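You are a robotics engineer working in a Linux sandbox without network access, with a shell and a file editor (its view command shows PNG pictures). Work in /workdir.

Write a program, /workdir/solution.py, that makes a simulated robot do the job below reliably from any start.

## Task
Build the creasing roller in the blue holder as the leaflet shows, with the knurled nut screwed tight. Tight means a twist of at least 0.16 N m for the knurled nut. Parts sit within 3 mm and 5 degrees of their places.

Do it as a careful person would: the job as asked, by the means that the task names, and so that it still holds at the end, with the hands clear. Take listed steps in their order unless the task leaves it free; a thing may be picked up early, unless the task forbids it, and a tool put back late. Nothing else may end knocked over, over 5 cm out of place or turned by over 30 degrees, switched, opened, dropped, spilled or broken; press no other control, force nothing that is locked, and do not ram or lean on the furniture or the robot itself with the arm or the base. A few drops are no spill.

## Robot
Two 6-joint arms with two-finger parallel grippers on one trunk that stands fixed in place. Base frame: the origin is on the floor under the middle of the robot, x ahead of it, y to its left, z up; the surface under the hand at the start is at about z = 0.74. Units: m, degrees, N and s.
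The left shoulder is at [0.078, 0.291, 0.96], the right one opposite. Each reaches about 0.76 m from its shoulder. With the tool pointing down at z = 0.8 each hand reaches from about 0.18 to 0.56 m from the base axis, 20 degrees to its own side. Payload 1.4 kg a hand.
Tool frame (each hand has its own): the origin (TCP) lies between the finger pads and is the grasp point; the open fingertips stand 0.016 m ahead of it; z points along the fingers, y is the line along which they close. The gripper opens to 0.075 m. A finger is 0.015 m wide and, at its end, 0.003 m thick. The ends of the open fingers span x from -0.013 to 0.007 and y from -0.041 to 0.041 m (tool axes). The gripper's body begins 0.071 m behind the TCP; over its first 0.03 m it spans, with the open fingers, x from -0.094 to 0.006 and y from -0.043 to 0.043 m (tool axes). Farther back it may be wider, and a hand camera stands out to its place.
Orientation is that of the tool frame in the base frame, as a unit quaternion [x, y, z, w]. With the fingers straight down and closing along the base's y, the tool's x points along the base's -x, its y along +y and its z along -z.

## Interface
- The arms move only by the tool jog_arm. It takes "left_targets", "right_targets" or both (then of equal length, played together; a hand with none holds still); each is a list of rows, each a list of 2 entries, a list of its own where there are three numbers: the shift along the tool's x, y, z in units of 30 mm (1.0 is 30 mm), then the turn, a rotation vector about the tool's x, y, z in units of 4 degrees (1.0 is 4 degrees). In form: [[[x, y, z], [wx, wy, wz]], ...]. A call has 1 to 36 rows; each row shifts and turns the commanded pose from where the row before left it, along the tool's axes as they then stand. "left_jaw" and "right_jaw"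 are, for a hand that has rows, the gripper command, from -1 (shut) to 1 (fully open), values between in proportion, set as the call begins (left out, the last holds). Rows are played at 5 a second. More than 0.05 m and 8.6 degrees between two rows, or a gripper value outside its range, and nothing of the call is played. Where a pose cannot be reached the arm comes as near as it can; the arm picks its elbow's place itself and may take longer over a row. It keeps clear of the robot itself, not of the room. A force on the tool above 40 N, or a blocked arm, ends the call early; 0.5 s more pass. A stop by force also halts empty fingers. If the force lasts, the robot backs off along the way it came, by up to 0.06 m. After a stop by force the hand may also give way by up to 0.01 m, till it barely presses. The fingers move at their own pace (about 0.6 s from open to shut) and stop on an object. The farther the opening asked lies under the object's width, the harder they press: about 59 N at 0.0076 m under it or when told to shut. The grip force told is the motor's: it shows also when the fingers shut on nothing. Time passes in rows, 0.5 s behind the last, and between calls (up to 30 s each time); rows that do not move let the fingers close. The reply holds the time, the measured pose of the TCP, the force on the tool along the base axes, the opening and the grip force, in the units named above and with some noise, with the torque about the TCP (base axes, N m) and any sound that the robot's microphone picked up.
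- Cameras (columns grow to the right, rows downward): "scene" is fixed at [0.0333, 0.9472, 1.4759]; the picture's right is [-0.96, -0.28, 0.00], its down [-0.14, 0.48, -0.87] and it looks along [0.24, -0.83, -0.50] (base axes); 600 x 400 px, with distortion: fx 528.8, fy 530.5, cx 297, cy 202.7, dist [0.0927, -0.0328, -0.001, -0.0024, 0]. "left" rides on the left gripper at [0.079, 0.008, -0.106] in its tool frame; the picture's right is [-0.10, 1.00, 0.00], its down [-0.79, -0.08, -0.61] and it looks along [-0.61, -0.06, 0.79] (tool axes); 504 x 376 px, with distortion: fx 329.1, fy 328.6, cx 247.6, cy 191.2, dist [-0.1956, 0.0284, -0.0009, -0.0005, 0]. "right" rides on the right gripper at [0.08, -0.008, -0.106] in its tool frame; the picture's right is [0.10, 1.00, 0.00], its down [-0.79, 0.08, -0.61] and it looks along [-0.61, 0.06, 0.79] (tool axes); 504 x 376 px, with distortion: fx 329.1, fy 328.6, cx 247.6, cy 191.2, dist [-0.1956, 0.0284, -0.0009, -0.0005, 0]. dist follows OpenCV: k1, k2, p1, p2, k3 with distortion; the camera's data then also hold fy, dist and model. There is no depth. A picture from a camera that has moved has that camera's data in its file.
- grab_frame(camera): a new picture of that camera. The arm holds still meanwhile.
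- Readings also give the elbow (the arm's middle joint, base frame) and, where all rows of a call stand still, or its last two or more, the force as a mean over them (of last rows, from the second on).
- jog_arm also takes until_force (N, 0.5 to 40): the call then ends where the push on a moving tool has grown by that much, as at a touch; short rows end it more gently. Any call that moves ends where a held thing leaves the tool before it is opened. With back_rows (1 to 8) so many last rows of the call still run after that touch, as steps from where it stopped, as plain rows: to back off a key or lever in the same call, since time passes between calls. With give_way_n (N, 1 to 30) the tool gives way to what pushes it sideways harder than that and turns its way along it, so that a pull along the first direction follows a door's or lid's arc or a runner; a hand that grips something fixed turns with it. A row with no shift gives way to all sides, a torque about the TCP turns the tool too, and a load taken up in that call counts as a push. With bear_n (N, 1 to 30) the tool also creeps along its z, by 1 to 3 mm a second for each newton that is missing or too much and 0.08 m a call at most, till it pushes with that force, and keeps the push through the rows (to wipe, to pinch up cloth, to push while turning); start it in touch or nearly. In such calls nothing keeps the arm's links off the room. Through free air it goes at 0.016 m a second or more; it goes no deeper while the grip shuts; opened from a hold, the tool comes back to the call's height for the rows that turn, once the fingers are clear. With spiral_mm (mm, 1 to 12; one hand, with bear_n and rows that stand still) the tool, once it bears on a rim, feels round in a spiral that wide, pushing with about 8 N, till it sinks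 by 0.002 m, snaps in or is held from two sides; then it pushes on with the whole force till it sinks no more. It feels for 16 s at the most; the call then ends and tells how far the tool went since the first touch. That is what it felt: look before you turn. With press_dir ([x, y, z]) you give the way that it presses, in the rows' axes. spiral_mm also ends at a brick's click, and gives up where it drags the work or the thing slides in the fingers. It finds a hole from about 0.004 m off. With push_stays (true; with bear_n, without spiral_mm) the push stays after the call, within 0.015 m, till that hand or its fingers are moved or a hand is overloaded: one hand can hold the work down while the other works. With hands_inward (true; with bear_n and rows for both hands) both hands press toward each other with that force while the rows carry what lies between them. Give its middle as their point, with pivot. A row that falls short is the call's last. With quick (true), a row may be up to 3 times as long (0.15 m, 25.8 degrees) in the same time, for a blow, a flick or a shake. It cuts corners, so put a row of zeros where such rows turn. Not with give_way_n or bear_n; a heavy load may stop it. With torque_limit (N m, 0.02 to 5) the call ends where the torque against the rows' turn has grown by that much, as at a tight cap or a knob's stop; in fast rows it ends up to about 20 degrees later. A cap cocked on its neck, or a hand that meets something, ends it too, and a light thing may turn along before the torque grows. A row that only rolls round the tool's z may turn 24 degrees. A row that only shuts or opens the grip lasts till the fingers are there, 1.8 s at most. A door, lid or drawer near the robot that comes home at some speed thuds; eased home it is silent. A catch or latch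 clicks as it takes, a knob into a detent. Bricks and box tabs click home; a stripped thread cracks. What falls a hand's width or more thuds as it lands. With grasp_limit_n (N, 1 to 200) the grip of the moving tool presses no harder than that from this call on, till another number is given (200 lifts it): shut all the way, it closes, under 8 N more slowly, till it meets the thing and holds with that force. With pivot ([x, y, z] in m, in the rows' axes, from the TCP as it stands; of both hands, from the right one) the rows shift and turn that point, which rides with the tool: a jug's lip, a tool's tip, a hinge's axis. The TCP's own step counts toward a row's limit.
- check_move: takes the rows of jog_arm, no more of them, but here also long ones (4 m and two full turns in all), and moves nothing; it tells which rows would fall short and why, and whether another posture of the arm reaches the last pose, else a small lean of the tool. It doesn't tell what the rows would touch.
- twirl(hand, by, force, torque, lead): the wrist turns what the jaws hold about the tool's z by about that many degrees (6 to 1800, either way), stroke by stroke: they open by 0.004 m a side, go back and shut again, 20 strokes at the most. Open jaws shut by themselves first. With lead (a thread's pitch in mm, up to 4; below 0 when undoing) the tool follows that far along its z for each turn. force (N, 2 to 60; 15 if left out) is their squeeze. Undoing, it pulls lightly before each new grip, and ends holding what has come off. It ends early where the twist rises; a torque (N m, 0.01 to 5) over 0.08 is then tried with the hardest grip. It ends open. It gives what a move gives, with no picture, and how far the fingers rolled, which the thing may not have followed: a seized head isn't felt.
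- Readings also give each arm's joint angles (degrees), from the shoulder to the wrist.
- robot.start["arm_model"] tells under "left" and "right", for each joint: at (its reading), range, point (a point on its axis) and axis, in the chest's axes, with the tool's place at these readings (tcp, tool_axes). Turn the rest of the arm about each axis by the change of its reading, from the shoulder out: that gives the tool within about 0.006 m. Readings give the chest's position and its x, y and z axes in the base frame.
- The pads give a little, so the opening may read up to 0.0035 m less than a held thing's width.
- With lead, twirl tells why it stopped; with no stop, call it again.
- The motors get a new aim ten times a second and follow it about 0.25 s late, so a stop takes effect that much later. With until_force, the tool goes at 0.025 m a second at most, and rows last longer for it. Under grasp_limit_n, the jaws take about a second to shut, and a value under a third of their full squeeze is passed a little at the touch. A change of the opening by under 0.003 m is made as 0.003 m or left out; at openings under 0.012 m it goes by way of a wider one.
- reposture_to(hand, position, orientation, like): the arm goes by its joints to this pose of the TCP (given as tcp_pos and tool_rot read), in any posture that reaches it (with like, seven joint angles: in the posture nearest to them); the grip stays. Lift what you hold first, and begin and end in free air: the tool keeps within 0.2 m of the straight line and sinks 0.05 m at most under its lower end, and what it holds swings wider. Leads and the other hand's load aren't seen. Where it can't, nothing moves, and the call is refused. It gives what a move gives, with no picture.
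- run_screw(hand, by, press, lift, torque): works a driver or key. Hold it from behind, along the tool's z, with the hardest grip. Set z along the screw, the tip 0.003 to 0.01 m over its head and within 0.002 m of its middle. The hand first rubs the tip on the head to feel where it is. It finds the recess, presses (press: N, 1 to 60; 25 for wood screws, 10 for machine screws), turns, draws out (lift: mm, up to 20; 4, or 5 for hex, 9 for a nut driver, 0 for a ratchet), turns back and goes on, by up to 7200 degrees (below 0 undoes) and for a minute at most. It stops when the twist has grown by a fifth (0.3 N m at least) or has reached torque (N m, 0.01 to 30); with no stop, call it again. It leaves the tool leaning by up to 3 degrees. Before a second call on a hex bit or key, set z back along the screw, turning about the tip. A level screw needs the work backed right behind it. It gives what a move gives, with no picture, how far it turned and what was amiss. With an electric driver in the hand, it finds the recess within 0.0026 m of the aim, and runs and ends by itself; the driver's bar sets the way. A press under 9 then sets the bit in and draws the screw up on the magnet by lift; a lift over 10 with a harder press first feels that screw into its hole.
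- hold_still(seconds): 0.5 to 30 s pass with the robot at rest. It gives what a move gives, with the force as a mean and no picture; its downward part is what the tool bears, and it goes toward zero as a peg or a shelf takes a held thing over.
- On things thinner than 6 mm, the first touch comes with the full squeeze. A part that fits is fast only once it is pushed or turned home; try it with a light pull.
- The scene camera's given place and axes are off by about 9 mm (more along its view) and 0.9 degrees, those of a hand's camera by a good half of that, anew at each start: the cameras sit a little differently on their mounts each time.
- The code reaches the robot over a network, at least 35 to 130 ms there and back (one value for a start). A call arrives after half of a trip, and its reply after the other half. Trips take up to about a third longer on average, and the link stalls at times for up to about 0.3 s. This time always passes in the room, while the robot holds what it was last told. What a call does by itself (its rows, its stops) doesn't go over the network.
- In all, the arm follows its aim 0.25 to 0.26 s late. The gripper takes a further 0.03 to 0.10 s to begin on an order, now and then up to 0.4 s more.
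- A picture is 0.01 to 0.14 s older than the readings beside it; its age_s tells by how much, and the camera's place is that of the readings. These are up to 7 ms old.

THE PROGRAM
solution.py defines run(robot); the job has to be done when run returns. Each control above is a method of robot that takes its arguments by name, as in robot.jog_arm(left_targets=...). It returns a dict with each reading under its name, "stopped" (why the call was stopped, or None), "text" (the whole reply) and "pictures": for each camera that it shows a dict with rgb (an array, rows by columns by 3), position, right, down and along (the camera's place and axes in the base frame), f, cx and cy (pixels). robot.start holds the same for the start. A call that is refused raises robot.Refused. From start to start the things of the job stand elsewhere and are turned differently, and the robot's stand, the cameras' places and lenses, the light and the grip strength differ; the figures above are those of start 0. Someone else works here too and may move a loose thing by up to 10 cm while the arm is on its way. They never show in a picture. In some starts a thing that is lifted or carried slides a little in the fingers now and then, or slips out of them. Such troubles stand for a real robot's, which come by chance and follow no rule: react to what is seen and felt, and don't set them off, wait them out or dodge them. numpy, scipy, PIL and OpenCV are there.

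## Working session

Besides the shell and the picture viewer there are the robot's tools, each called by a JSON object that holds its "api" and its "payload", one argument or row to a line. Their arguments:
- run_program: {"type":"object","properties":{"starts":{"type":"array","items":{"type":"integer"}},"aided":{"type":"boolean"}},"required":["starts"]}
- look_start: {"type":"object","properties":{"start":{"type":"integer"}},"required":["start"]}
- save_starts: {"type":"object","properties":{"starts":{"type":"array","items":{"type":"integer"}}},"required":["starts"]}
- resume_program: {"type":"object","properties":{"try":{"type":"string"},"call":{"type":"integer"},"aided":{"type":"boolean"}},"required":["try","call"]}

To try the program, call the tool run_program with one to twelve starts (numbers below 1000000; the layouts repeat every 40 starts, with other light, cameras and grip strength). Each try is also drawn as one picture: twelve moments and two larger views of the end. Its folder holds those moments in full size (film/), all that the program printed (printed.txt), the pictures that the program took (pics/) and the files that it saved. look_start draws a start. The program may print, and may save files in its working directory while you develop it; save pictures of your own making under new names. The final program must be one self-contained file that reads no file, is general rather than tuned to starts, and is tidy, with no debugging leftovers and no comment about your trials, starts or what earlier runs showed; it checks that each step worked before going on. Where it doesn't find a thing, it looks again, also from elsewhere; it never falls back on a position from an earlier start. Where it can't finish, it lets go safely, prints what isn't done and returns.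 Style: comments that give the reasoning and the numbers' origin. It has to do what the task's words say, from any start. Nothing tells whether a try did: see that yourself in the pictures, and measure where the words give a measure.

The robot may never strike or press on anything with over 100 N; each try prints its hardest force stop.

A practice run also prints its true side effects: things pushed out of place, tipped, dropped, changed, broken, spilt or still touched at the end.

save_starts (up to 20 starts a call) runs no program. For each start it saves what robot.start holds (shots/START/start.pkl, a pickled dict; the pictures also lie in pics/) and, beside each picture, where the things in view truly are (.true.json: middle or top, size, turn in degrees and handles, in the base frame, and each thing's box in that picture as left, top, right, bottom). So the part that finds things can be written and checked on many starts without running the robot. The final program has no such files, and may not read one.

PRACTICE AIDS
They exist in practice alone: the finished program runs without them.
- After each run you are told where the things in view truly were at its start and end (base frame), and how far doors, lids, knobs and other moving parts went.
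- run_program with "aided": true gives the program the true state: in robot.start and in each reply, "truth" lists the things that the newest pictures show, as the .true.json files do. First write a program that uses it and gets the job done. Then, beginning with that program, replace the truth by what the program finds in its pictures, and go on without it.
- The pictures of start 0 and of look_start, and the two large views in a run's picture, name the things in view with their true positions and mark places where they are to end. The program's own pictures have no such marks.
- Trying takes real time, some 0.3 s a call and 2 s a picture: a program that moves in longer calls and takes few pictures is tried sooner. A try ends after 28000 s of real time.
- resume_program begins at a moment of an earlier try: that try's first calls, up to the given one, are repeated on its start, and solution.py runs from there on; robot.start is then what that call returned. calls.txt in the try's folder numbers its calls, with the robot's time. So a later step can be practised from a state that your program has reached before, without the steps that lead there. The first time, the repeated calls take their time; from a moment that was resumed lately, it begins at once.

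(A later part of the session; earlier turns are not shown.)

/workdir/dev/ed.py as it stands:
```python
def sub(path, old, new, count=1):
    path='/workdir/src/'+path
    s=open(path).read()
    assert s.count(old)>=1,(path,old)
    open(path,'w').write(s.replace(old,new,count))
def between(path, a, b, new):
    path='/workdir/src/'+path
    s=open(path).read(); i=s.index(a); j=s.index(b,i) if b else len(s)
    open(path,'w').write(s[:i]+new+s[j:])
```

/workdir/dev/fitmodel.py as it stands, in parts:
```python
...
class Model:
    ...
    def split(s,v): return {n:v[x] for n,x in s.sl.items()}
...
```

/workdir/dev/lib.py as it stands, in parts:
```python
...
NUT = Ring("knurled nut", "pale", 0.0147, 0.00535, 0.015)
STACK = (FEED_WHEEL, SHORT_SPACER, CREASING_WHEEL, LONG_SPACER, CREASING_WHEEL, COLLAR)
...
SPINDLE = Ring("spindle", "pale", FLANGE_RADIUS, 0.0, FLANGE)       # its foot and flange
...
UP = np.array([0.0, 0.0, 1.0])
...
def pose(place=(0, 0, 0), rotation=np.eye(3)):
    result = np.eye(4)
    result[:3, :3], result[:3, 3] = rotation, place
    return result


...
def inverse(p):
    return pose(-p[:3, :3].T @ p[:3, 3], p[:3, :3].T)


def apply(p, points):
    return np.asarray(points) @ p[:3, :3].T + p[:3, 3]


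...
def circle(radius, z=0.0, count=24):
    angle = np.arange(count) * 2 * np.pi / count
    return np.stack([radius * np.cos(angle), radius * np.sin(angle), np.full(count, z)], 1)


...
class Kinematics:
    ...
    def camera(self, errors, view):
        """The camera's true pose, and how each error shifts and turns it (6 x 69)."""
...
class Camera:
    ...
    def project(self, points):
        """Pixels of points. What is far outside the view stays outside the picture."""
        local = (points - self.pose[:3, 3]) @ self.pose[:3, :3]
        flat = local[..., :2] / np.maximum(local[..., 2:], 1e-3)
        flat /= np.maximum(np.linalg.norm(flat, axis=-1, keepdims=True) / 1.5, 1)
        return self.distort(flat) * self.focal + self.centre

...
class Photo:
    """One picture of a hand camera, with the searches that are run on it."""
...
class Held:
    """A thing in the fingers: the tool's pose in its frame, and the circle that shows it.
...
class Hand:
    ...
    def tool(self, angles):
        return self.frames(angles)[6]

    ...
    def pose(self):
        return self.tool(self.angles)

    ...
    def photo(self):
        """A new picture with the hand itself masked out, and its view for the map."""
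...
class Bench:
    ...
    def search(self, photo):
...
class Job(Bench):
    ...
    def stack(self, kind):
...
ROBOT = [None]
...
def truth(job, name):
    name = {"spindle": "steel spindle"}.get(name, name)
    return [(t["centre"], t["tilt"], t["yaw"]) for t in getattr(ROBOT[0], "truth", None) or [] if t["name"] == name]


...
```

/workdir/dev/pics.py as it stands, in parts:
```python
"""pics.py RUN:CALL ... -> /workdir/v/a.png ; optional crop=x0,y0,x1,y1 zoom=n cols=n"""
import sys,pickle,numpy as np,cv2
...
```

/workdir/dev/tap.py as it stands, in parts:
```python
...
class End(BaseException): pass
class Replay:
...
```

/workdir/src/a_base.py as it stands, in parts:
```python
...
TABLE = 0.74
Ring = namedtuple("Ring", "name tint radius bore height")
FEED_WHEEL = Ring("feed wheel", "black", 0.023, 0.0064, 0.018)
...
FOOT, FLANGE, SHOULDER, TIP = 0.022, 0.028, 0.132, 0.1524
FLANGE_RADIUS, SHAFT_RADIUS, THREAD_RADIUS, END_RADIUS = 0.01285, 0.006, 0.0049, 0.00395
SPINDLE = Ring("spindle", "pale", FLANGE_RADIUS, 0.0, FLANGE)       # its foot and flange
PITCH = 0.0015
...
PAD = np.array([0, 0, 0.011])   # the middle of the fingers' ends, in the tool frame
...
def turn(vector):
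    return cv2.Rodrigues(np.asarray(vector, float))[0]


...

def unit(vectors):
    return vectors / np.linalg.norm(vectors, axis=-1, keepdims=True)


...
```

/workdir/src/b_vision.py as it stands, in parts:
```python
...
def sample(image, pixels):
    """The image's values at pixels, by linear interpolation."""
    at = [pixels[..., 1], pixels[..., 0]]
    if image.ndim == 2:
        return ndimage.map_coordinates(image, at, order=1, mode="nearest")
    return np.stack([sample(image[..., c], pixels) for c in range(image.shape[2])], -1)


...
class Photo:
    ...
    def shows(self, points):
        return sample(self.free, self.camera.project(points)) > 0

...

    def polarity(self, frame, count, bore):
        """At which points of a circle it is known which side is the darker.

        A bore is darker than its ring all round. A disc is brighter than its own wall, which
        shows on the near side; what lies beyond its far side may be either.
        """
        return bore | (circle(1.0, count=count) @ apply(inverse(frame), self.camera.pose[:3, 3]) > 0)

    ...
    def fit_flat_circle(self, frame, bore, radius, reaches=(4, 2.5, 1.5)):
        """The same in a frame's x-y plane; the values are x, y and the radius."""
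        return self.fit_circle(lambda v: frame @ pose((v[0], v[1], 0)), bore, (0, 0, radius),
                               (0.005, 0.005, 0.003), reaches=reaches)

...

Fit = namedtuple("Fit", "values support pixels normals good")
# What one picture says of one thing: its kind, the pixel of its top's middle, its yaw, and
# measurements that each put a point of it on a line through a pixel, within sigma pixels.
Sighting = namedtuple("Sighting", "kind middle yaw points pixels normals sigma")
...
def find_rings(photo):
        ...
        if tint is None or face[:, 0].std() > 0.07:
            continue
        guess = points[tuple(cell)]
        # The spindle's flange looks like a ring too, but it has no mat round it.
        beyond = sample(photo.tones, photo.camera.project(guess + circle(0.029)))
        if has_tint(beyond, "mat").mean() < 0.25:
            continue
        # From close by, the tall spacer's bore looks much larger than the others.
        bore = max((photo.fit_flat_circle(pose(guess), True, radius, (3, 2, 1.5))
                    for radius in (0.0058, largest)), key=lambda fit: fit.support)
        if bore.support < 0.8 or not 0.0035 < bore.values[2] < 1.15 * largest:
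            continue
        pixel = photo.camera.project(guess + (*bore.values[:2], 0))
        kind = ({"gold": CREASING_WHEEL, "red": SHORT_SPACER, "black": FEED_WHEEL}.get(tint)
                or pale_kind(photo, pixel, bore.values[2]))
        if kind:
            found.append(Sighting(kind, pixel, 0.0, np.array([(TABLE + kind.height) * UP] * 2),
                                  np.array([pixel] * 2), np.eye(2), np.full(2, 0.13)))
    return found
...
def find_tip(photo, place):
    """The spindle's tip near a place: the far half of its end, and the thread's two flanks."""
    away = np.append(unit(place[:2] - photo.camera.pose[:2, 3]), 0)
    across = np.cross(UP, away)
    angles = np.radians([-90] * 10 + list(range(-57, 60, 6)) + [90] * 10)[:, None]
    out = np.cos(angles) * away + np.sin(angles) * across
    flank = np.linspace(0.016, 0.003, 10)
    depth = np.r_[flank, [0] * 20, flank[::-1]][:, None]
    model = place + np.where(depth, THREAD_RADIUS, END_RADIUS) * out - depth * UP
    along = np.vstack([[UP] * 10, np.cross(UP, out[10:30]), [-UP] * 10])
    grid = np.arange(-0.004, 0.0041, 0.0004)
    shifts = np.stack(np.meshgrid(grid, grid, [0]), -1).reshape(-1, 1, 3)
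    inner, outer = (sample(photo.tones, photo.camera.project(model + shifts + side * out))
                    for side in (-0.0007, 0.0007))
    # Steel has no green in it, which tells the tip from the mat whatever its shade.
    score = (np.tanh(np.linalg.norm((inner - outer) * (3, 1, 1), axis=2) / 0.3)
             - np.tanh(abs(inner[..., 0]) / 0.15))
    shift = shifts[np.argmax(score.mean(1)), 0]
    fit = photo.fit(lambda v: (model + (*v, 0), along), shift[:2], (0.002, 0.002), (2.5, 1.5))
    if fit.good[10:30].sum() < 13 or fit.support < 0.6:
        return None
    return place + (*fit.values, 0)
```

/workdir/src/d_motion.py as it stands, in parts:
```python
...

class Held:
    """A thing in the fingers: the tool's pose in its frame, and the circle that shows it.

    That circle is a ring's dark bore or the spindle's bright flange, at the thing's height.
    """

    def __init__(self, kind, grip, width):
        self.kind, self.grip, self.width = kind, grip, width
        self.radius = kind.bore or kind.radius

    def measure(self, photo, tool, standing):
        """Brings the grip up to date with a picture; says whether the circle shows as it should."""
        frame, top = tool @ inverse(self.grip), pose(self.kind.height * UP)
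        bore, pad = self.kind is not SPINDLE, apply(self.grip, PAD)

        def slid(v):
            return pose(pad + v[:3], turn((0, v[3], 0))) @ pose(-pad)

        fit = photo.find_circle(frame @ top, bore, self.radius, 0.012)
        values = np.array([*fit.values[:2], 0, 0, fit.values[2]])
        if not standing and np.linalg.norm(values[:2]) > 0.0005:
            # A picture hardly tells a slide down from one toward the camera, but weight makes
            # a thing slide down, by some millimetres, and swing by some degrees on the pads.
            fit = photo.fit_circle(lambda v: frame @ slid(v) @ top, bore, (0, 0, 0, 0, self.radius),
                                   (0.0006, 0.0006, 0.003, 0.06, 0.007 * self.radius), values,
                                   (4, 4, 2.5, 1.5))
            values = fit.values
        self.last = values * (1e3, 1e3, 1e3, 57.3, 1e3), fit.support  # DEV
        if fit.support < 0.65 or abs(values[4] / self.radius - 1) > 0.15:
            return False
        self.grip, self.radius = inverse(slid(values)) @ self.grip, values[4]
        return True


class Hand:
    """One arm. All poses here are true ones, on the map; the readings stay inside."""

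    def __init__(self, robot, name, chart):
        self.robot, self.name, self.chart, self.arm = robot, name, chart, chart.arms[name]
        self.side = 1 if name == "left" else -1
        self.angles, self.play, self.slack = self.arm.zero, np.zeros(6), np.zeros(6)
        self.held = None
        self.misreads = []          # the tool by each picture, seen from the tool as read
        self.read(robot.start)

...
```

```bash
cd /workdir; cat dev/moves.py; python dev/moves.py 031_start210 418 440 "knurled nut" | cut -c1-230; sed -n '/^4[2-6]/p' runs/031_start210/notes.txt | cut -c1-220
```

```text
import sys,pickle,numpy as np
np.set_printoptions(precision=1,suppress=True,linewidth=190)
L=pickle.load(open(f'/workdir/runs/{sys.argv[1]}/log.pkl','rb')); a,b=map(int,sys.argv[2:4]); names=sys.argv[4:]
for i in range(a,b+1):
    n,k,r=L[i]
    if n=='grab_frame': print(i,'photo',[(t['centre'],t['tilt']) for t in r.get('truth') or [] if t['name'] in names]); continue
    h='left' if any(x.startswith('left') for x in k) else 'right'; rows=np.array(k.get(h+'_targets',[[[0]*3]*2]))
    print(i,h[0],len(rows),'cmd',rows[:,0].sum(0)*30,'at',np.array(r[h+'_tcp_pos'])*1e3,'F',np.array(r[h+'_wrist_force']),'op %.1f'%(r[h+'_opening']*1e3),{x:v for x,v in k.items() if 'targets' not in x} or '',(r['stopped'] or '')[:60],[(t['centre'],t['tilt']) for t in r.get('truth') or [] if t['name'] in names])
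418 photo [([0.487, -0.05, 0.898], 0)]
419 r 2 cmd [ 1.5 -0.2 -1.1] at [488.  -49.1 909.3] F [-1.5 -0.3  0.8] op 42.8   [([0.487, -0.05, 0.898], 0)]
420 r 2 cmd [ 0.4 -0.9 -0.2] at [488.9 -49.  909.8] F [-2.  -1.2  1.1] op 42.8   [([0.487, -0.05, 0.898], 0)]
421 r 1 cmd [0 0 0] at [489.4 -49.  909.4] F [-1.  -0.8  1.2] op 29.9 {'right_jaw': -1.0}  [([0.488, -0.05, 0.898], 0)]
422 r 27 cmd [ 3.8  5.1 -0.2] at [486.8 -49.2 909.7] F [-0.5 -0.2 -0.5] op 29.9 {'torque_limit': 0.2}  [([0.488, -0.051, 0.897], 0)]
423 r 1 cmd [0 0 0] at [487.4 -48.9 908.7] F [-0.4 -0.5 -0.4] op 42.8 {'right_jaw': 0.14666666666666672}  [([0.487, -0.05, 0.897], 0)]
424 r 24 cmd [-0.4 -4.5  0.1] at [487.3 -46.8 907.4] F [-1.5 -0.2 -0.1] op 42.8   [([0.487, -0.05, 0.897], 0)]
425 photo [([0.487, -0.05, 0.897], 0)]
426 r 2 cmd [ 1.9 -1.1 -1.8] at [488.1 -48.9 907.3] F [-1.6 -0.7 -0.4] op 42.8   [([0.487, -0.05, 0.897], 0)]
427 r 2 cmd [ 0.2 -0.8 -1.1] at [489.4 -48.5 910.3] F [-6.8 -2.6 -0.9] op 42.8   [([0.487, -0.05, 0.897], 0)]
428 r 2 cmd [0.9 0.1 0.8] at [489.4 -48.4 910.6] F [-1.1  0.1 -0.1] op 42.8   [([0.487, -0.05, 0.897], 0)]
429 r 1 cmd [0 0 0] at [488.  -47.6 907.8] F [-4.4 -2.8 -1.6] op 29.2 {'right_jaw': -1.0} stopped in row 1 (right hand): the force on the tool passed  [([0.487, -0.05, 0.897], 0)]
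430 r 27 cmd [ 3.9  5.1 -0.2] at [486.  -48.5 909.2] F [-0.8 -1.5  1. ] op 29.9 {'torque_limit': 0.2}  [([0.487, -0.05, 0.897], 0)]
431 r 1 cmd [0 0 0] at [485.  -47.4 909.2] F [ 0.  -1.2 -1.3] op 42.8 {'right_jaw': 0.14666666666666672}  [([0.487, -0.05, 0.897], 0)]
432 r 24 cmd [-2.6 -4.1  2.2] at [488.6 -46.1 908.4] F [-1.1 -0.7 -0.5] op 42.8   [([0.487, -0.05, 0.897], 0)]
433 photo [([0.487, -0.05, 0.897], 0)]
434 r 2 cmd [ 2.7 -0.  -0.5] at [488.1 -48.6 904. ] F [ 0.7  0.4 -0.9] op 42.8   [([0.487, -0.05, 0.897], 0)]
435 r 2 cmd [-0.2 -0.9 -3.1] at [489.6 -49.7 909.8] F [-2.4 -0.1 -0.2] op 42.8   [([0.487, -0.05, 0.897], 0)]
436 r 1 cmd [0 0 0] at [489.2 -49.7 909.3] F [0.5 0.7 1. ] op 29.6 {'right_jaw': -1.0}  [([0.487, -0.05, 0.897], 0)]
437 r 27 cmd [ 3.8  5.1 -0.2] at [486.1 -49.1 909.9] F [1.1 0.5 1. ] op 29.6 {'torque_limit': 0.2}  [([0.487, -0.05, 0.896], 0)]
438 r 1 cmd [0 0 0] at [485.9 -49.1 908.3] F [1.1 0.  0.1] op 42.5 {'right_jaw': 0.14666666666666672}  [([0.487, -0.05, 0.896], 0)]
439 r 24 cmd [-1.2 -3.3  1. ] at [488.8 -47.1 909.1] F [-0.8 -0.2  0. ] op 42.5   [([0.487, -0.05, 0.896], 0)]
440 photo [([0.487, -0.05, 0.896], 0)]
42   held [ 0.74  0.38  0.    0.   12.82] 0.875 at [484.95 121.22 747.23] [([0.484, 0.119, 0.824], 0, -73.0)]
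45   held [-0.02 -0.11  0.    0.   12.94] 0.85 at [488.53 -50.29 808.2 ] [([0.486, -0.051, 0.885], 1, -90.0)]
422   stroke 1294 -41 [ 2.28 -2.92 -1.09] [-0.03, -0.02, 0.03] False [([0.488, -0.051, 0.897], 0, -10.0)]
429   stopped: stopped in row 1 (right hand): the force on the tool passed its limit at 40 N (the readings are from after the stop); the commanded pose is now the measured one
430   stroke 1438 -41 [ 1.48 -2.22 -1.  ] [0.03, 0.01, 0.01] False [([0.487, -0.05, 0.897], 0, -145.0)]
437   stroke 1582 -42 [ 1.56 -2.8   0.26] [-0.06, 0.04, 0.01] False [([0.487, -0.05, 0.896], 0, 71.0)]
445   stroke 1726 -41 [ 1.71 -2.33 -0.48] [-0.04, -0.01, 0.03] False [([0.487, -0.051, 0.896], 0, -73.0)]
451   stroke 1870 -41 [ 1.79 -1.63 -1.25] [0.0, -0.08, 0.04] False [([0.487, -0.05, 0.895], 0, 143.0)]
458   stroke 2014 -40 [ 1.3  -1.89  0.08] [-0.04, 0.02, 0.13] False [([0.487, -0.05, 0.894], 0, 1.0)]
466   stopped: stopped in row 3 (right hand): the torque grew by the amount asked; the commanded pose is now the measured one
466   stroke 2157 96 [ 0.01 -0.61  1.75] [0.03, -0.05, -0.06] True [([0.487, -0.05, 0.894], 0, -4.0)]
```

```bash
cd /tmp; cat > /workdir/dev/t_heldset.py <<'E'
"""replays runs and dumps each Held.measure call -> /tmp/held_RUN.pkl"""
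import sys,pickle,copy; sys.path.insert(0,'/workdir/dev')
import lib; from lib import *
from tap import *
lib.note=lambda *w: None; lib.mark_step=lambda *a: None
orig=Held.measure
for run in sys.argv[1:]:
    r=Replay(run); lib.ROBOT[0]=r; out=[]
    def spy(self,photo,tool,standing):
        d=dict(run=run,call=len(r.log)-1,kind=self.kind.name,grip=self.grip.copy(),radius=self.radius,tool=tool.copy(),standing=standing,
               pic=list(r.log[-1][2]['pictures'].values())[0],cam=photo.camera.pose.copy(),free=np.packbits(photo.free),truth=lib.truth(None,self.kind.name),width=self.width)
        ok=orig(self,photo,tool,standing); d.update(ok=ok,last=self.last,after=self.grip.copy()); out.append(d); return ok
    Held.measure=spy
    lib.Job.screw_nut=lambda s: (_ for _ in ()).throw(End())
    try: lib.run(r)
    except End as e: pass
    pickle.dump(out,open(f'/tmp/held_{run}.pkl','wb')); print(run,len(out),len(r.log),flush=True)
E
export OMP_NUM_THREADS=1 OPENBLAS_NUM_THREADS=1
(python /workdir/dev/t_heldset.py 031_start20{2,3,4,5,6,7} > /tmp/h1.txt 2>&1 &) ; time python /workdir/dev/t_heldset.py 031_start2{08,09,10,11,12,13}; cat /tmp/h1.txt
```

```text
031_start208 25 367
031_start209 24 325
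031_start210 24 351
Could not put the long spacer on: the long spacer sits badly in the fingers.
Not done: put the long spacer on; put the creasing wheel on; put the steel collar on; put the knurled nut on; screw the nut tight; take the hands away.
031_start211 14 223
031_start212 27 391
031_start213 25 358
031_start202 24 327
031_start203 24 337
Could not put the long spacer on: the long spacer sits badly in the fingers.
Not done: put the long spacer on; put the creasing wheel on; put the steel collar on; put the knurled nut on; screw the nut tight; take the hands away.
031_start204 15 232
031_start205 25 332
031_start206 24 343
real	4m5.931s
user	3m54.247s
sys	0m7.984s
```

```bash
cd /tmp; cat > /workdir/dev/heldlib.py <<'E'
import sys,pickle,glob; sys.path.insert(0,'/workdir/dev')
import lib; from lib import *
np.set_printoptions(precision=2,suppress=True,linewidth=190)
K={k.name:k for k in STACK+(NUT,SPINDLE)}
def load(pat='*'): return [d for f in sorted(glob.glob(f'/tmp/held_{pat}.pkl')) for d in pickle.load(open(f,'rb'))]
def photo_of(d):
    p=Photo(d['pic']); p.camera.pose=d['cam']; p.free=np.unpackbits(d['free'])[:p.free.size].reshape(p.free.shape); return p
def tile(d,curves=(),z=3,size=(150,130),text=''):
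    p=photo_of(d); k=K[d['kind']]; f=d['tool']@inverse(d['grip']); c=p.camera.project(apply(f,k.height*0.7*UP)).round().astype(int)
    x0,y0=c[0]-size[0]//2,c[1]-size[1]//2
    im=cv2.resize(np.ascontiguousarray(d['pic']['rgb'][y0:y0+size[1],x0:x0+size[0],::-1]),None,fx=z,fy=z,interpolation=cv2.INTER_CUBIC)
    for pts,col in curves:
        for q in (p.camera.project(pts) if pts.shape[1]==3 else pts): cv2.circle(im,tuple((((q-(x0,y0))+.5)*z-.5).round().astype(int).tolist()),1,col,-1)
    cv2.putText(im,f"{d['run'][-3:]} {d['call']} {text}",(4,14),0,0.45,(0,255,255),1); return im
def sheet(tiles,c=4,out='/workdir/v/a.png'):
    while len(tiles)%c: tiles.append(np.zeros_like(tiles[0]))
    cv2.imwrite(out,np.vstack([np.hstack(tiles[i:i+c]) for i in range(0,len(tiles),c)]))
E
cat > t1.py <<'E'
import sys; sys.path.insert(0,'/workdir/dev')
from heldlib import *
D=load(); tiles=[]
for name in K:
    if name=='spindle': continue
    ds=[d for d in D if d['kind']==name and d['ok']]
    for d in ds[1::max(len(ds)//4,1)][:4]:
        k=K[name]; f=d['tool']@inverse(d['after'])
        tiles.append(tile(d,[(apply(f,circle(k.radius,k.height,24)),(0,0,255)),(apply(f,circle(k.radius,0,24)),(255,0,0))],z=2.6,size=(150,110)))
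sheet(tiles,4)
E
python t1.py
```

```text
(no output)
```

View /workdir/v/a.png

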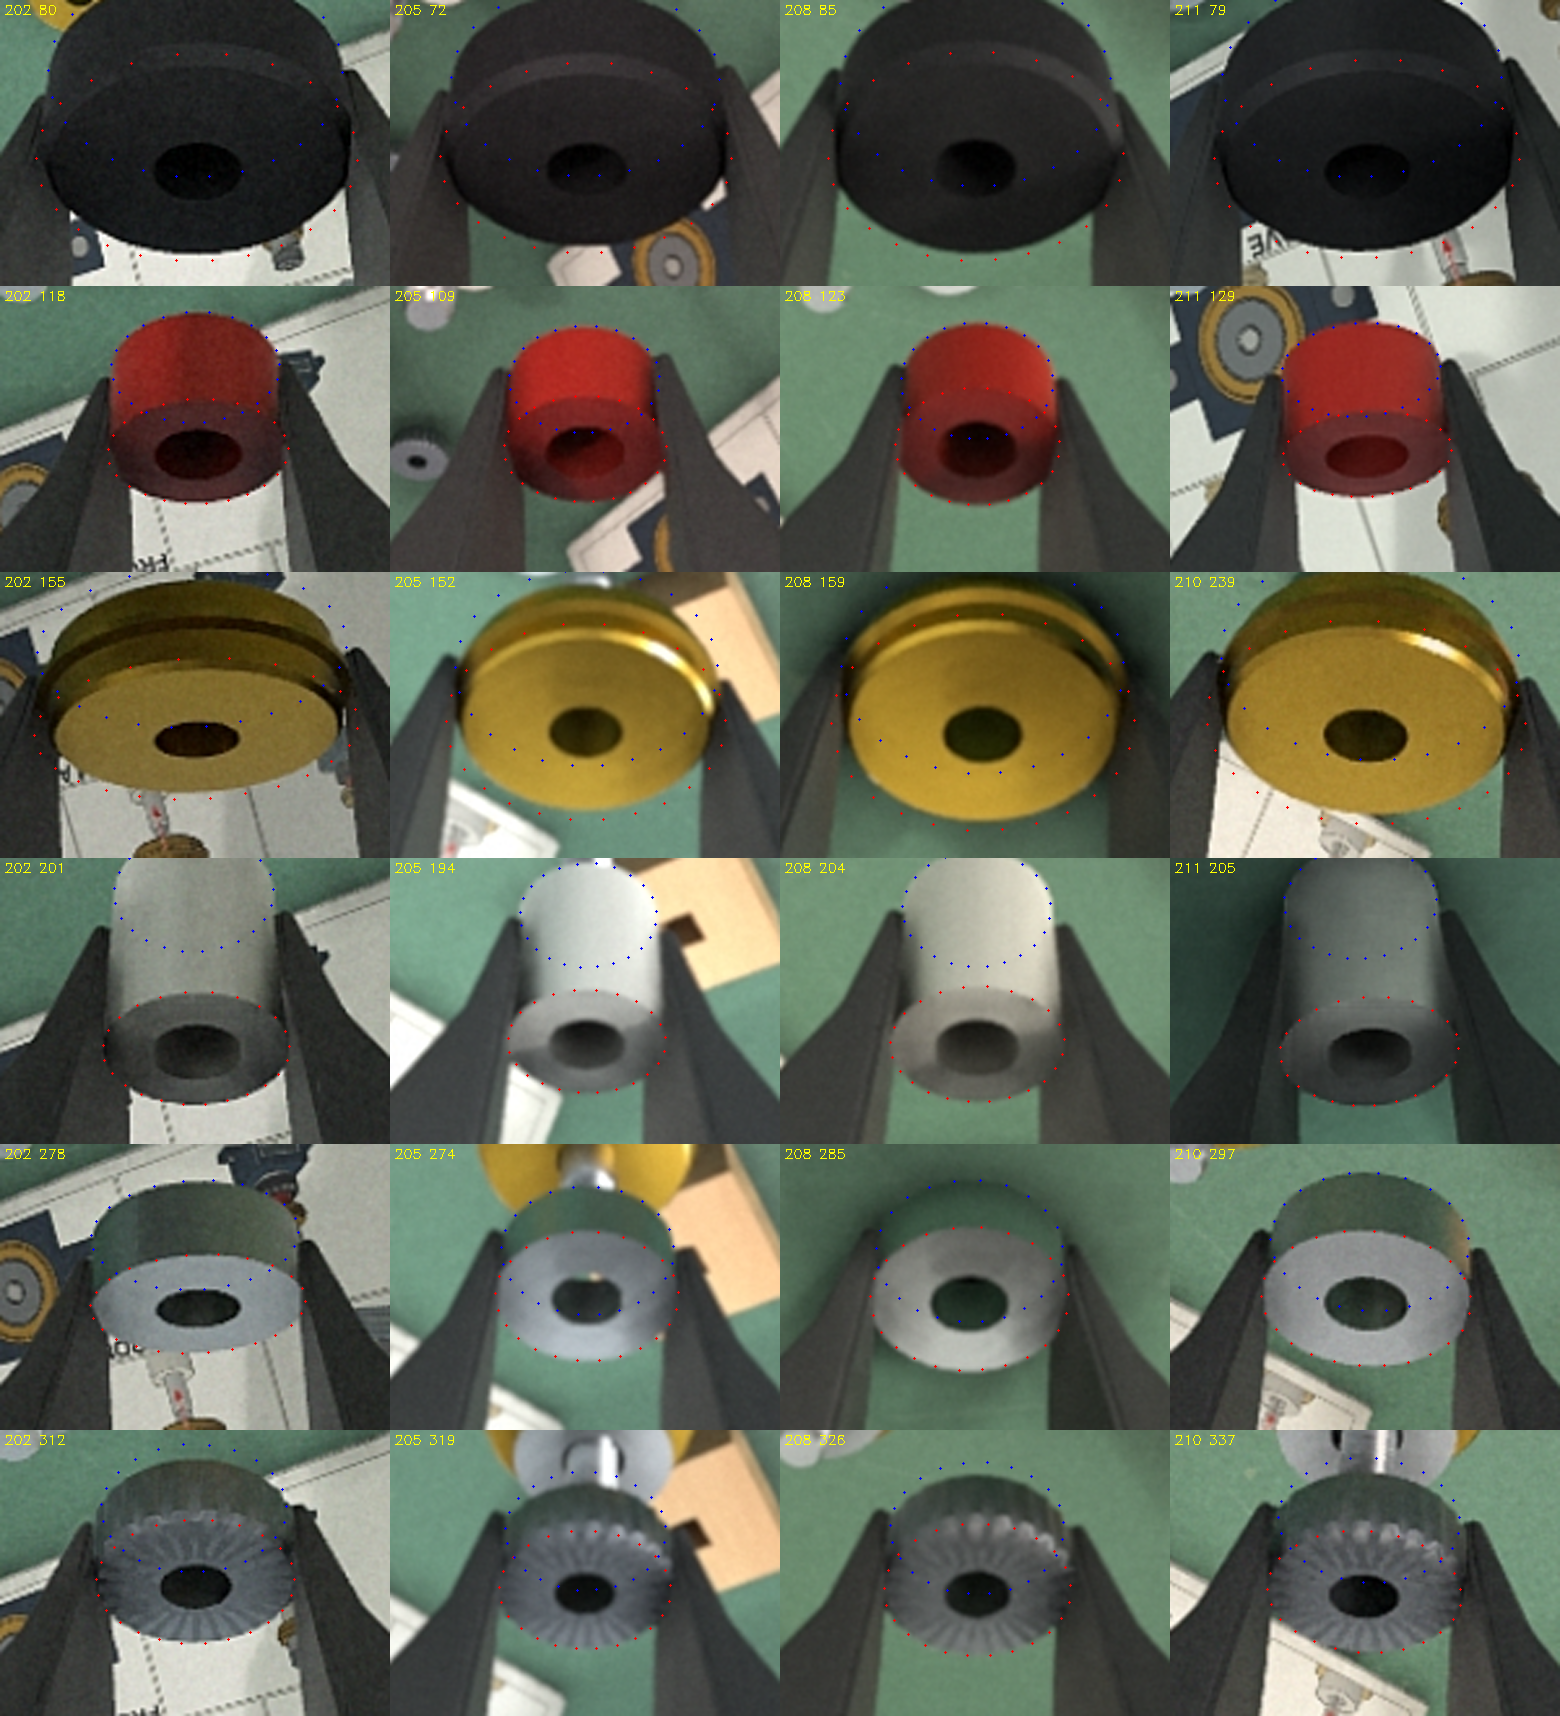

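```bash
cd /tmp; cat > t2.py <<'E'
import sys; sys.path.insert(0,'/workdir/dev')
from heldlib import *
D=load()
for name,r0 in (('feed wheel',.0212),('short spacer',.013),('creasing wheel',.0212),('long spacer',.013),('steel collar',.016),('knurled nut',.0143)):
    res=[]
    for d in D:
        if d['kind']!=name or not d['ok'] or d['last'][1]<0.85: continue
        k=K[name]; p=photo_of(d); f=d['tool']@inverse(d['after'])@pose(k.height*UP); rim=circle(1.0,count=40)
        fit=p.fit(lambda v:(apply(f,rim*v[2]+(v[0],v[1],0)),np.cross(UP,rim)@f[:3,:3].T),(0,0,r0),(0.005,0.005,0.003),(3,2,1.5))
        res.append([*fit.values*1e3,fit.support,d['last'][0][4],p.shows(apply(f,rim*r0)).mean()])
    res=np.array(res); print(name,len(res),'med',np.median(res,0),'sd',res.std(0),'min',res.min(0))
E
python t2.py
```

```text
feed wheel 36 med [ 0.1   0.02 21.03  0.6   6.49  0.65] sd [0.07 0.19 0.17 0.04 0.04 0.02] min [-0.01 -0.93 20.79  0.42  6.41  0.62]
short spacer 36 med [ 0.02  0.04 13.    0.47  6.42  0.5 ] sd [0.07 0.07 0.12 0.04 0.05 0.02] min [-0.14 -0.15 12.73  0.38  6.35  0.47]
creasing wheel 67 med [-0.04 -0.   21.01  0.72  6.48  0.75] sd [0.43 0.05 0.33 0.05 0.03 0.02] min [-1.15 -0.13 20.51  0.55  6.34  0.7 ]
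long spacer 26 med [ 0.06 -0.04 13.06  0.45  6.43  0.47] sd [0.09 0.09 0.34 0.03 0.15 0.01] min [-0.15 -0.24 11.8   0.38  5.89  0.45]
steel collar 28 med [-0.01  0.05 15.99  0.57  6.44  0.57] sd [0.06 0.05 0.09 0.04 0.03 0.02] min [-0.15 -0.09 15.77  0.45  6.36  0.55]
knurled nut 32 med [ 0.09 -0.08 14.49  0.44  5.37  0.6 ] sd [0.48 0.35 0.38 0.07 0.03 0.03] min [-1.24 -1.9  13.94  0.25  5.33  0.57]
```

```bash
cd /tmp; cat > t3.py <<'E'
import sys,copy; sys.path.insert(0,'/workdir/dev')
from heldlib import *
FACE={'feed wheel':.021,'short spacer':.013,'creasing wheel':.021,'long spacer':.013,'steel collar':.016,'knurled nut':.0144,'spindle':FLANGE_RADIUS}
class H2:
    def __init__(s,kind,grip): s.kind,s.grip=kind,grip; s.radii=np.array([r for r in (FACE[kind.name],kind.bore) if r])
    def measure(self,photo,tool,standing):
        frame,pad=tool@inverse(self.grip),apply(self.grip,PAD)
        spokes=circle(1.0,count=40); top=self.kind.height*UP; n=len(self.radii)
        if UNMASK: photo.free[:]=1
        def slid(v): return pose(pad+v[:3],turn((0,v[3],0)))@pose(-pad)
        def circles(radii): return np.vstack([top+r*spokes for r in radii])
        def outline(v):
            now=frame@slid(v); return apply(now,circles(v[4:])),np.tile(np.cross(spokes,UP),(n,1))@now[:3,:3].T
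        grid=np.arange(-0.012,0.0121,0.0005); shifts=np.stack(np.meshgrid(grid,grid,[0]),-1).reshape(-1,1,3)
        inner,outer=(sample(photo.tones,photo.camera.project(apply(frame,shifts+circles(self.radii+side)[::2]))) for side in (-0.0007,0.0007))
        score=np.tanh(np.linalg.norm(inner-outer,axis=2)/0.15).mean(1)-0.1*np.linalg.norm(shifts[:,0],axis=1)/0.012
        self.score=score
        usual=np.array([0,0,0,0,*self.radii]); guess=usual.copy(); guess[:3]=shifts[np.argmax(score),0]
        rising=self.kind is SPINDLE and spokes@apply(inverse(frame),photo.camera.pose[:3,3])>0
        fit=photo.fit(outline,usual,(0.01,0.01,1e-5,1e-4,*(0.03 if standing else 0.007)*self.radii),(3,2,1.5),rising,guess)
        if not standing and np.linalg.norm(fit.values[:2])>0.0005:
            fit=photo.fit(outline,usual,(0.0006,0.0006,0.003,0.06,*0.007*self.radii),(4,4,2.5,1.5),rising,fit.values)
        self.fit=fit; self.pts=outline(fit.values)[0]
        self.grip,self.radii=inverse(slid(fit.values))@self.grip,fit.values[4:]
        return fit.support
UNMASK=int(sys.argv[1])
D=load(); rows=[]; tiles=[]
for d in D:
    k=K[d['kind']]
    if d['standing'] or d['run']!=last['run'] or d['kind']!=last['kind']: h=H2(k,d['grip'])
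    last=d; p=photo_of(d); s=h.measure(p,d['tool'],d['standing'])
    new=d['tool']@inverse(h.grip); old=d['tool']@inverse(d['after']); df=(inverse(old)@new)
    rows.append((d['kind'],s,*df[:3,3]*1e3))
    if s<0.7 or abs(df[:3,3]).max()>0.0004 or not d['ok']:
        v=h.fit.values*np.r_[1e3,1e3,1e3,57.3,[1e3]*len(h.radii)]
        t=min(d['truth'],key=lambda t:np.linalg.norm(np.array(t[0])-new[:3,3])) if d['truth'] else None
        print(d['run'][-3:],d['call'],d['kind'],int(d['standing']),'sup %.2f'%s,v,'old %.2f'%d['last'][1],d['last'][0],'diff',df[:3,3]*1e3,t and t[1])
        tiles.append(tile(d,[(h.pts[h.fit.good],(0,255,0)),(h.pts[~h.fit.good],(0,0,255))],z=2,size=(150,110)))
for name in K:
    a=np.array([r[1:] for r in rows if r[0]==name]); print(name,len(a),'sup med %.2f min %.2f'%(np.median(a[:,0]),a[:,0].min()),np.median(abs(a[:,1:]),0))
sheet(tiles[:40],5)
E
python t3.py 1
```

```text
204 178 creasing wheel 0 sup 0.94 [-0.03 -0.02  0.    0.   20.98  6.5 ] old 1.00 [-0.02 -0.03  0.    0.    6.52] diff [-0.4   0.03  0.16] 1
204 217 long spacer 0 sup 0.90 [ 0.01  0.02  0.   -0.   12.96  6.4 ] old 0.33 [ -0.54  -0.84  -0.63 -11.97   6.42] diff [ 0.04 -0.    0.  ] 0
207 209 long spacer 1 sup 0.84 [-0.09 -1.22  0.   -0.   13.    6.42] old 0.70 [-0.86 -1.1   0.    0.    5.78] diff [ 0.77 -0.11  0.  ] 0
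207 213 long spacer 0 sup 0.97 [ 0.01  0.    0.   -0.   13.    6.44] old 0.90 [-1.43 -0.43  2.95 -4.23  5.89] diff [ 0.78  0.32 -3.  ] 0
207 218 long spacer 0 sup 0.91 [ 0.01  0.02  0.   -0.   13.01  6.45] old 1.00 [ 0.05 -0.05  0.    0.    5.99] diff [ 0.74  0.38 -3.  ] 5
207 255 creasing wheel 1 sup 0.81 [ 0.54 -0.27  0.    0.   20.87  6.46] old 0.55 [-0.3  -0.22  0.    0.    5.76] diff [ 0.54 -0.27  0.  ] 0
207 288 creasing wheel 1 sup 0.91 [ 0.04  0.14  0.   -0.   20.93  6.43] old 0.72 [-0.6   0.15  0.    0.    5.94] diff [ 0.64 -0.02  0.  ] 0
211 209 long spacer 0 sup 0.88 [ 0.05  0.06  0.   -0.   13.03  6.48] old 0.25 [ 0.07  8.02  3.58 -5.89  6.33] diff [0.17 0.05 0.  ] 0
212 198 long spacer 1 sup 0.86 [ 0.67 -0.26  0.   -0.   13.02  6.44] old 0.60 [ 0.25 -0.22  0.    0.    6.12] diff [ 0.67 -0.26  0.  ] 0
212 216 long spacer 1 sup 0.91 [ 0.02 -0.88  0.   -0.   13.01  6.4 ] old 0.60 [-0.24 -0.85  0.    0.    6.22] diff [ 0.02 -0.88 -0.  ] 1
212 232 long spacer 1 sup 0.89 [ 1.04 -0.24  0.   -0.   12.99  6.44] old 0.62 [ 0.66 -0.08  0.    0.    6.14] diff [ 1.04 -0.24  0.  ] 0
212 336 steel collar 0 sup 0.84 [ 0.24  0.04 -2.33 -2.5  15.96  6.47] old 0.82 [ 0.02  0.   -2.01  0.89  6.47] diff [ 0.7   0.04 -0.29] 2
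212 343 steel collar 0 sup 0.82 [ 0.01 -0.01 -0.   -0.   15.96  6.46] old 0.82 [-0.04 -0.02  0.    0.    6.49] diff [ 0.74  0.05 -0.29] 3
213 77 feed wheel 1 sup 0.69 [ 0.23  0.44  0.    0.   21.44  6.59] old 0.88 [0.23 0.47 0.   0.   6.61] diff [ 0.   -0.03  0.  ] 0
feed wheel 36 sup med 0.86 min 0.69 [0.05 0.01 0.  ]
short spacer 37 sup med 0.90 min 0.81 [0.01 0.01 0.  ]
creasing wheel 69 sup med 0.96 min 0.81 [0.01 0.01 0.  ]
long spacer 37 sup med 0.91 min 0.80 [0.04 0.02 0.  ]
steel collar 30 sup med 0.89 min 0.76 [0.01 0.01 0.  ]
knurled nut 32 sup med 0.84 min 0.75 [0.01 0.   0.  ]
spindle 36 sup med 0.86 min 0.78 [0. 0. 0.]
```

```bash
cd /workdir; rm -rf src_v3; cp -r src src_v3; cat > /tmp/e1.py <<'E'
import sys; sys.path.insert(0,'/workdir/dev')
from ed import *
between('a_base.py','Ring = namedtuple','STACK =','''Ring = namedtuple("Ring", "name tint radius face bore height")      # face: its flat top's radius
FEED_WHEEL = Ring("feed wheel", "black", 0.023, 0.021, 0.0064, 0.018)
SHORT_SPACER = Ring("short spacer", "red", 0.013, 0.013, 0.0064, 0.016)
CREASING_WHEEL = Ring("creasing wheel", "gold", 0.024, 0.021, 0.0064, 0.014)
LONG_SPACER = Ring("long spacer", "pale", 0.013, 0.013, 0.0064, 0.032)
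COLLAR = Ring("steel collar", "pale", 0.016, 0.016, 0.0064, 0.012)
NUT = Ring("knurled nut", "pale", 0.0147, 0.0144, 0.00535, 0.015)
''')
sub('a_base.py','SPINDLE = Ring("spindle", "pale", FLANGE_RADIUS, 0.0, FLANGE)       # its foot and flange',
 'SPINDLE = Ring("spindle", "pale", FLANGE_RADIUS, FLANGE_RADIUS, 0.0, FLANGE)    # foot and flange')
between('b_vision.py','    def polarity(','\n\nFit = namedtuple','''    def fit_bore(self, place, radius):
        """A dark round hole in a level face; the values are its shift (x, y) and its radius."""
        spokes = circle(1.0, count=40)
        return self.fit(lambda v: (place + (v[0], v[1], 0) + v[2] * spokes, np.cross(UP, spokes)),
                        (0, 0, radius), (0.005, 0.005, 0.003), (3, 2, 1.5), rising=True)
''')
sub('b_vision.py','''        bore = max((photo.fit_flat_circle(pose(guess), True, radius, (3, 2, 1.5))
                    for radius in (0.0058, largest)), key=lambda fit: fit.support)
''','''        bore = max((photo.fit_bore(guess, radius) for radius in (0.0058, largest)),
                   key=lambda fit: fit.support)
''')
between('d_motion.py','class Held:','\n\nclass Hand:','''class Held:
    """A thing in the fingers: the tool's pose in its frame, and the circles that show it.

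    These are the rim and the bore of a ring's top, or the rim of the spindle's flange.
    """

    def __init__(self, kind, grip, width):
        self.kind, self.grip, self.width = kind, grip, width
        self.radii = np.array([radius for radius in (kind.face, kind.bore) if radius])

    def measure(self, photo, tool, standing):
        """Brings the grip up to date with a picture; says whether the circles show as they should."""
        frame, pad = tool @ inverse(self.grip), apply(self.grip, PAD)
        spokes = circle(1.0, count=40)
        along = np.tile(np.cross(spokes, UP), (len(self.radii), 1))

        def circles(radii):
            return np.vstack([self.kind.height * UP + radius * spokes for radius in radii])

        # The values are a shift, a swing about the line through the pads, and the radii.
        def slid(v):
            return pose(pad + v[:3], turn((0, v[3], 0))) @ pose(-pad)

        def outline(v):
            now = frame @ slid(v)
            return apply(now, circles(v[4:])), along @ now[:3, :3].T

        shifts = grid(0.012, 0.0005)
        inner, outer = (sample(photo.tones, photo.camera.project(
            apply(frame, shifts[:, None] + circles(self.radii + side)[::2]))) for side in (-7e-4, 7e-4))
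        score = (np.tanh(np.linalg.norm(inner - outer, axis=2) / 0.15).mean(1)
                 - 0.1 * np.linalg.norm(shifts, axis=1) / 0.012)
        usual = np.r_[0, 0, 0, 0, self.radii]
        # On its near side, the flange is brighter than its own wall, whose foot is an edge too.
        rising = self.kind is SPINDLE and spokes @ apply(inverse(frame), photo.camera.pose[:3, 3]) > 0
        sizes = (0.03 if standing else 0.007) * self.radii
        fit = photo.fit(outline, usual, (0.01, 0.01, 1e-5, 1e-4, *sizes), (3, 2, 1.5), rising,
                        np.r_[shifts[np.argmax(score)], usual[3:]])
        if not standing and np.linalg.norm(fit.values[:2]) > 0.0005:
            # A picture hardly tells a slide down from one toward the camera, but weight makes
            # a thing slide down, by some millimetres, and swing by some degrees on the pads.
            fit = photo.fit(outline, usual, (0.0006, 0.0006, 0.003, 0.06, *sizes), (4, 4, 2.5, 1.5),
                            rising, fit.values)
        self.last = fit.values * np.r_[1e3, 1e3, 1e3, 57.3, [1e3] * len(sizes)], fit.support  # DEV
        if fit.support < 0.55:
            return False
        self.grip, self.radii = inverse(slid(fit.values)) @ self.grip, fit.values[4:]
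        return True
''')
sub('a_base.py','def unit(vectors):','''def grid(reach, step):
    """Level shifts on a square grid."""
    steps = np.arange(-reach, reach + step / 2, step)
    return np.stack(np.meshgrid(steps, steps, [0]), -1).reshape(-1, 3)


def unit(vectors):''')
sub('b_vision.py','''    grid = np.arange(-0.004, 0.0041, 0.0004)
    shifts = np.stack(np.meshgrid(grid, grid, [0]), -1).reshape(-1, 1, 3)
    inner, outer = (sample(photo.tones, photo.camera.project(model + shifts + side * out))
''','''    shifts = grid(0.004, 0.0004)
    inner, outer = (sample(photo.tones, photo.camera.project(model + shifts[:, None] + side * out))
''')
sub('b_vision.py','shift = shifts[np.argmax(score.mean(1)), 0]','shift = shifts[np.argmax(score.mean(1))]')
E
python /tmp/e1.py; grep -n "free" src/*.py | grep -v free_spot
for f in runs/02[4-9]*/notes.txt runs/03*/notes.txt; do python - "$f" <<'E'
import sys,re
f=sys.argv[1]; name=None; out=[]
for l in open(f):
    m=re.match(r'\d+ ([a-z ]+?) (left|right) ',l)
    if m: name=m.group(1)
    m=re.match(r'(\d+)\s+held \[([^\]]*)\]',l)
    if m:
        v=list(map(float,m.group(2).split()))
        if len(v)>=5 and v[2]<-0.5: out.append((m.group(1),name,v[2],v[3]))
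    if 'slipped' in l: out.append(l.strip())
print(f.split('/')[1],out)
E
done
```

```text
src/b_vision.py:91:        self.free = np.ones(mat.shape, np.uint8)
src/b_vision.py:92:        self.free[:3] = self.free[-3:] = self.free[:, :3] = self.free[:, -3:] = 0
src/b_vision.py:97:        cv2.fillPoly(self.free, [hull], 0)
src/b_vision.py:98:        cv2.polylines(self.free, [hull], True, 0, margin)
src/b_vision.py:101:        return sample(self.free, self.camera.project(points)) > 0
src/b_vision.py:109:                cv2.remap(self.free, u, v, cv2.INTER_NEAREST) > 0)
src/b_vision.py:145:            usable = (sample(self.free, pixels) > 0) & (strength > 1.5)
src/d_motion.py:213:        In free air the hand trails its command by up to 5 mm. Where it trails by more than
src/e_job.py:82:        plain = photo.free.copy()
src/e_job.py:91:        hand.slack, photo.free, photo.sightings = view.slack, plain, view.sightings
025_start20 []
027_start20 []
029_start102 []
029_start103 []
029_start106 []
029_start113 []
031_start202 [('312', 'knurled nut', -2.18, -2.51)]
031_start203 []
031_start204 [('44', 'spindle', -1.93, -0.75), '155 the creasing wheel slipped out of the fingers', ('172', 'creasing wheel', -0.65, -1.36), ('217', 'long spacer', -0.63, -11.97)]
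031_start205 []
031_start206 []
031_start207 []
031_start208 []
031_start209 []
031_start210 []
031_start211 []
031_start212 [('336', 'steel collar', -2.01, 0.89)]
031_start213 []
```

```bash
cd /workdir; grep -h " down " runs/02[5-9]*/notes.txt runs/031*/notes.txt | python -c "
import sys,re,numpy as np
a=np.array([list(map(float,re.search(r'\[(.*)\]',l).group(1).split())) for l in sys.stdin]); print(len(a),a.max(0),np.sort(a[:,0])[-8:],np.sort(a[:,1])[-8:])"
grep -H "sits" runs/031*/notes.txt | awk '{ if ($0 !~ / 1.0 1.0 /) print }' | cut -c1-140; grep -H twists runs/031*/notes.txt | cut -c1-200; grep -H -B6 -A6 "on the tip" runs/031*/notes.txt | cut -c6-200; grep -H "tip False" runs/031*/notes.txt | cut -c1-200
```

```text
100 [0.7  2.16] [0.46 0.48 0.49 0.52 0.58 0.6  0.61 0.7 ] [0.49 0.52 0.52 0.58 0.62 0.65 0.67 2.16]
runs/031_start203/notes.txt:179   sits creasing wheel 0.97 1.0 [([0.388, -0.05, 0.821], 0, -20.0), ([0.244, -0.053, 0.747], 0, 65.0)]
runs/031_start205/notes.txt:170   sits creasing wheel 0.97 1.0 [([0.388, 0.0, 0.821], 0, 169.0), ([0.243, 0.018, 0.747], 0, 16.0)]
runs/031_start207/notes.txt:341   sits creasing wheel 0.97 1.0 [([0.387, 0.0, 0.821], 0, 168.0), ([0.388, 0.0, 0.867], 0, -34.0)]
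runs/031_start208/notes.txt:475   sits knurled nut 0.97 1.0 [([0.387, -0.05, 0.894], 0, 144.0)]
runs/031_start209/notes.txt:438   sits knurled nut 0.88 1.0 [([0.437, -0.05, 0.894], 0, -177.0)]
runs/031_start210/notes.txt:219   sits long spacer 0.87 1.0 [([0.487, -0.05, 0.844], 0, 44.0)]
runs/031_start212/notes.txt:186   sits creasing wheel 0.97 1.0 [([0.387, 0.0, 0.821], 0, 165.0)]
runs/031_start212/notes.txt:499   sits knurled nut 0.78 1.0 [([0.387, 0.0, 0.894], 0, 119.0)]
runs/031_start213/notes.txt:466   sits knurled nut 0.75 1.0 [([0.387, -0.1, 0.894], 0, 156.0)]
runs/031_start202/notes.txt:442   twists [0.05, 0.23, 0.28, 0.25, 0.28, 0.3, 0.26, 0.32, 0.3, 0.25, 0.34, 0.43]
runs/031_start203/notes.txt:443   twists [-0.02, 0.05, 0.18, 0.33, 0.3, 0.34, 0.51]
runs/031_start205/notes.txt:430   twists [-0.03, 0.04, 0.12, 0.3, 0.27, 0.3, 0.5]
runs/031_start206/notes.txt:447   twists [0.1, 0.24, 0.23, 0.29, 0.28, 0.29, 0.31, 0.33, 0.43]
runs/031_start207/notes.txt:511   twists [0.01, 0.09, 0.28, 0.31, 0.32, 0.34, 0.52]
runs/031_start208/notes.txt:472   twists [0.06, 0.03, 0.24, 0.28, 0.28, 0.3, 0.51]
runs/031_start209/notes.txt:435   twists [0.02, 0.08, 0.23, 0.26, 0.32, 0.33, 0.31, 0.25, 0.36, 0.46]
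runs/031_start210/notes.txt:478   twists [0.04, 0.06, 0.26, 0.28, 0.31, 0.29, 0.5]
runs/031_start212/notes.txt:496   twists [0.22, 0.25, 0.25, 0.28, 0.29, 0.29, 0.36, 0.49]
runs/031_start213/notes.txt:463   twists [0.04, 0.02, 0.15, 0.23, 0.27, 0.23, 0.49]
031_start205/notes.txt-296   grasp 0.0292
031_start205/notes.txt-297   held [-0.22  0.39  0.    0.    5.39] 1.0 at [ 493.47 -204.36  739.88] [([0.493, -0.203, 0.748], 0, -92.0)]
031_start205/notes.txt-301   held [0.   0.01 0.   0.   5.38] 1.0 at [365.93  24.17 928.37] [([0.365, 0.025, 0.935], 0, -62.0)]
031_start205/notes.txt-301   tip True [ 0.73 -0.03  0.  ] [388.74  -0.9  904.4 ] [([0.387, 0.0, 0.828], 0, -90.0)]
031_start205/notes.txt-306   held [-0.   -0.02  0.    0.    5.37] 1.0 at [388.43  -1.42 909.98] [([0.388, -0.001, 0.917], 0, -63.0)]
031_start205/notes.txt-309   aimed [ 0.14 -0.06  2.73]
031_start205/notes.txt:314   on the tip
031_start205/notes.txt-319   held [0.02 0.02 0.   0.   5.37] 1.0 at [388.16  -1.1  908.65] [([0.388, -0.001, 0.915], 0, -63.0)]
031_start205/notes.txt-320   aimed [-0.34 -0.22  3.41]
031_start205/notes.txt-328   down [0.48 0.48] 0.0088
031_start205/notes.txt-331   sits knurled nut 1.0 1.0 [([0.387, 0.0, 0.903], 0, -62.0)]
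031_start205/notes.txt-331 checkpoint 8 None
031_start205/notes.txt-331 strokes left 10 47.52240541891391 -132.4775945810861

031_start208/notes.txt-321   grasp 0.0295
031_start208/notes.txt-322   held [ 0.03 -0.3   0.    0.    5.33] 1.0 at [ 313.66 -291.89  739.72] [([0.315, -0.291, 0.747], 0, 112.0)]
031_start208/notes.txt-326   held [0.01 0.01 0.   0.   5.34] 1.0 at [365.06 -25.15 924.29] [([0.368, -0.023, 0.931], 0, 148.0)]
031_start208/notes.txt-326   tip True [ 0.17 -0.26  0.  ] [385.38 -51.51 904.4 ] [([0.387, -0.05, 0.828], 0, -90.0)]
031_start208/notes.txt-332   held [-0.02 -0.02  0.    0.    5.33] 1.0 at [385.43 -52.03 908.19] [([0.388, -0.05, 0.915], 0, 148.0)]
031_start208/notes.txt-338   aimed [-1.32  0.39  1.21]
031_start208/notes.txt:343   on the tip
031_start208/notes.txt-348   held [0.01 0.   0.   0.   5.33] 1.0 at [384.74 -52.82 908.42] [([0.387, -0.051, 0.915], 0, 148.0)]
031_start208/notes.txt-354   aimed [-0.11 -0.49  1.43]
031_start208/notes.txt-363   down [0.46 0.46] 0.0088
031_start208/notes.txt-366   sits knurled nut 1.0 1.0 [([0.387, -0.05, 0.903], 0, 148.0)]
031_start208/notes.txt-366 checkpoint 8 None
031_start208/notes.txt-366 strokes right 10 127.37942548548273 -52.62057451451727
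```

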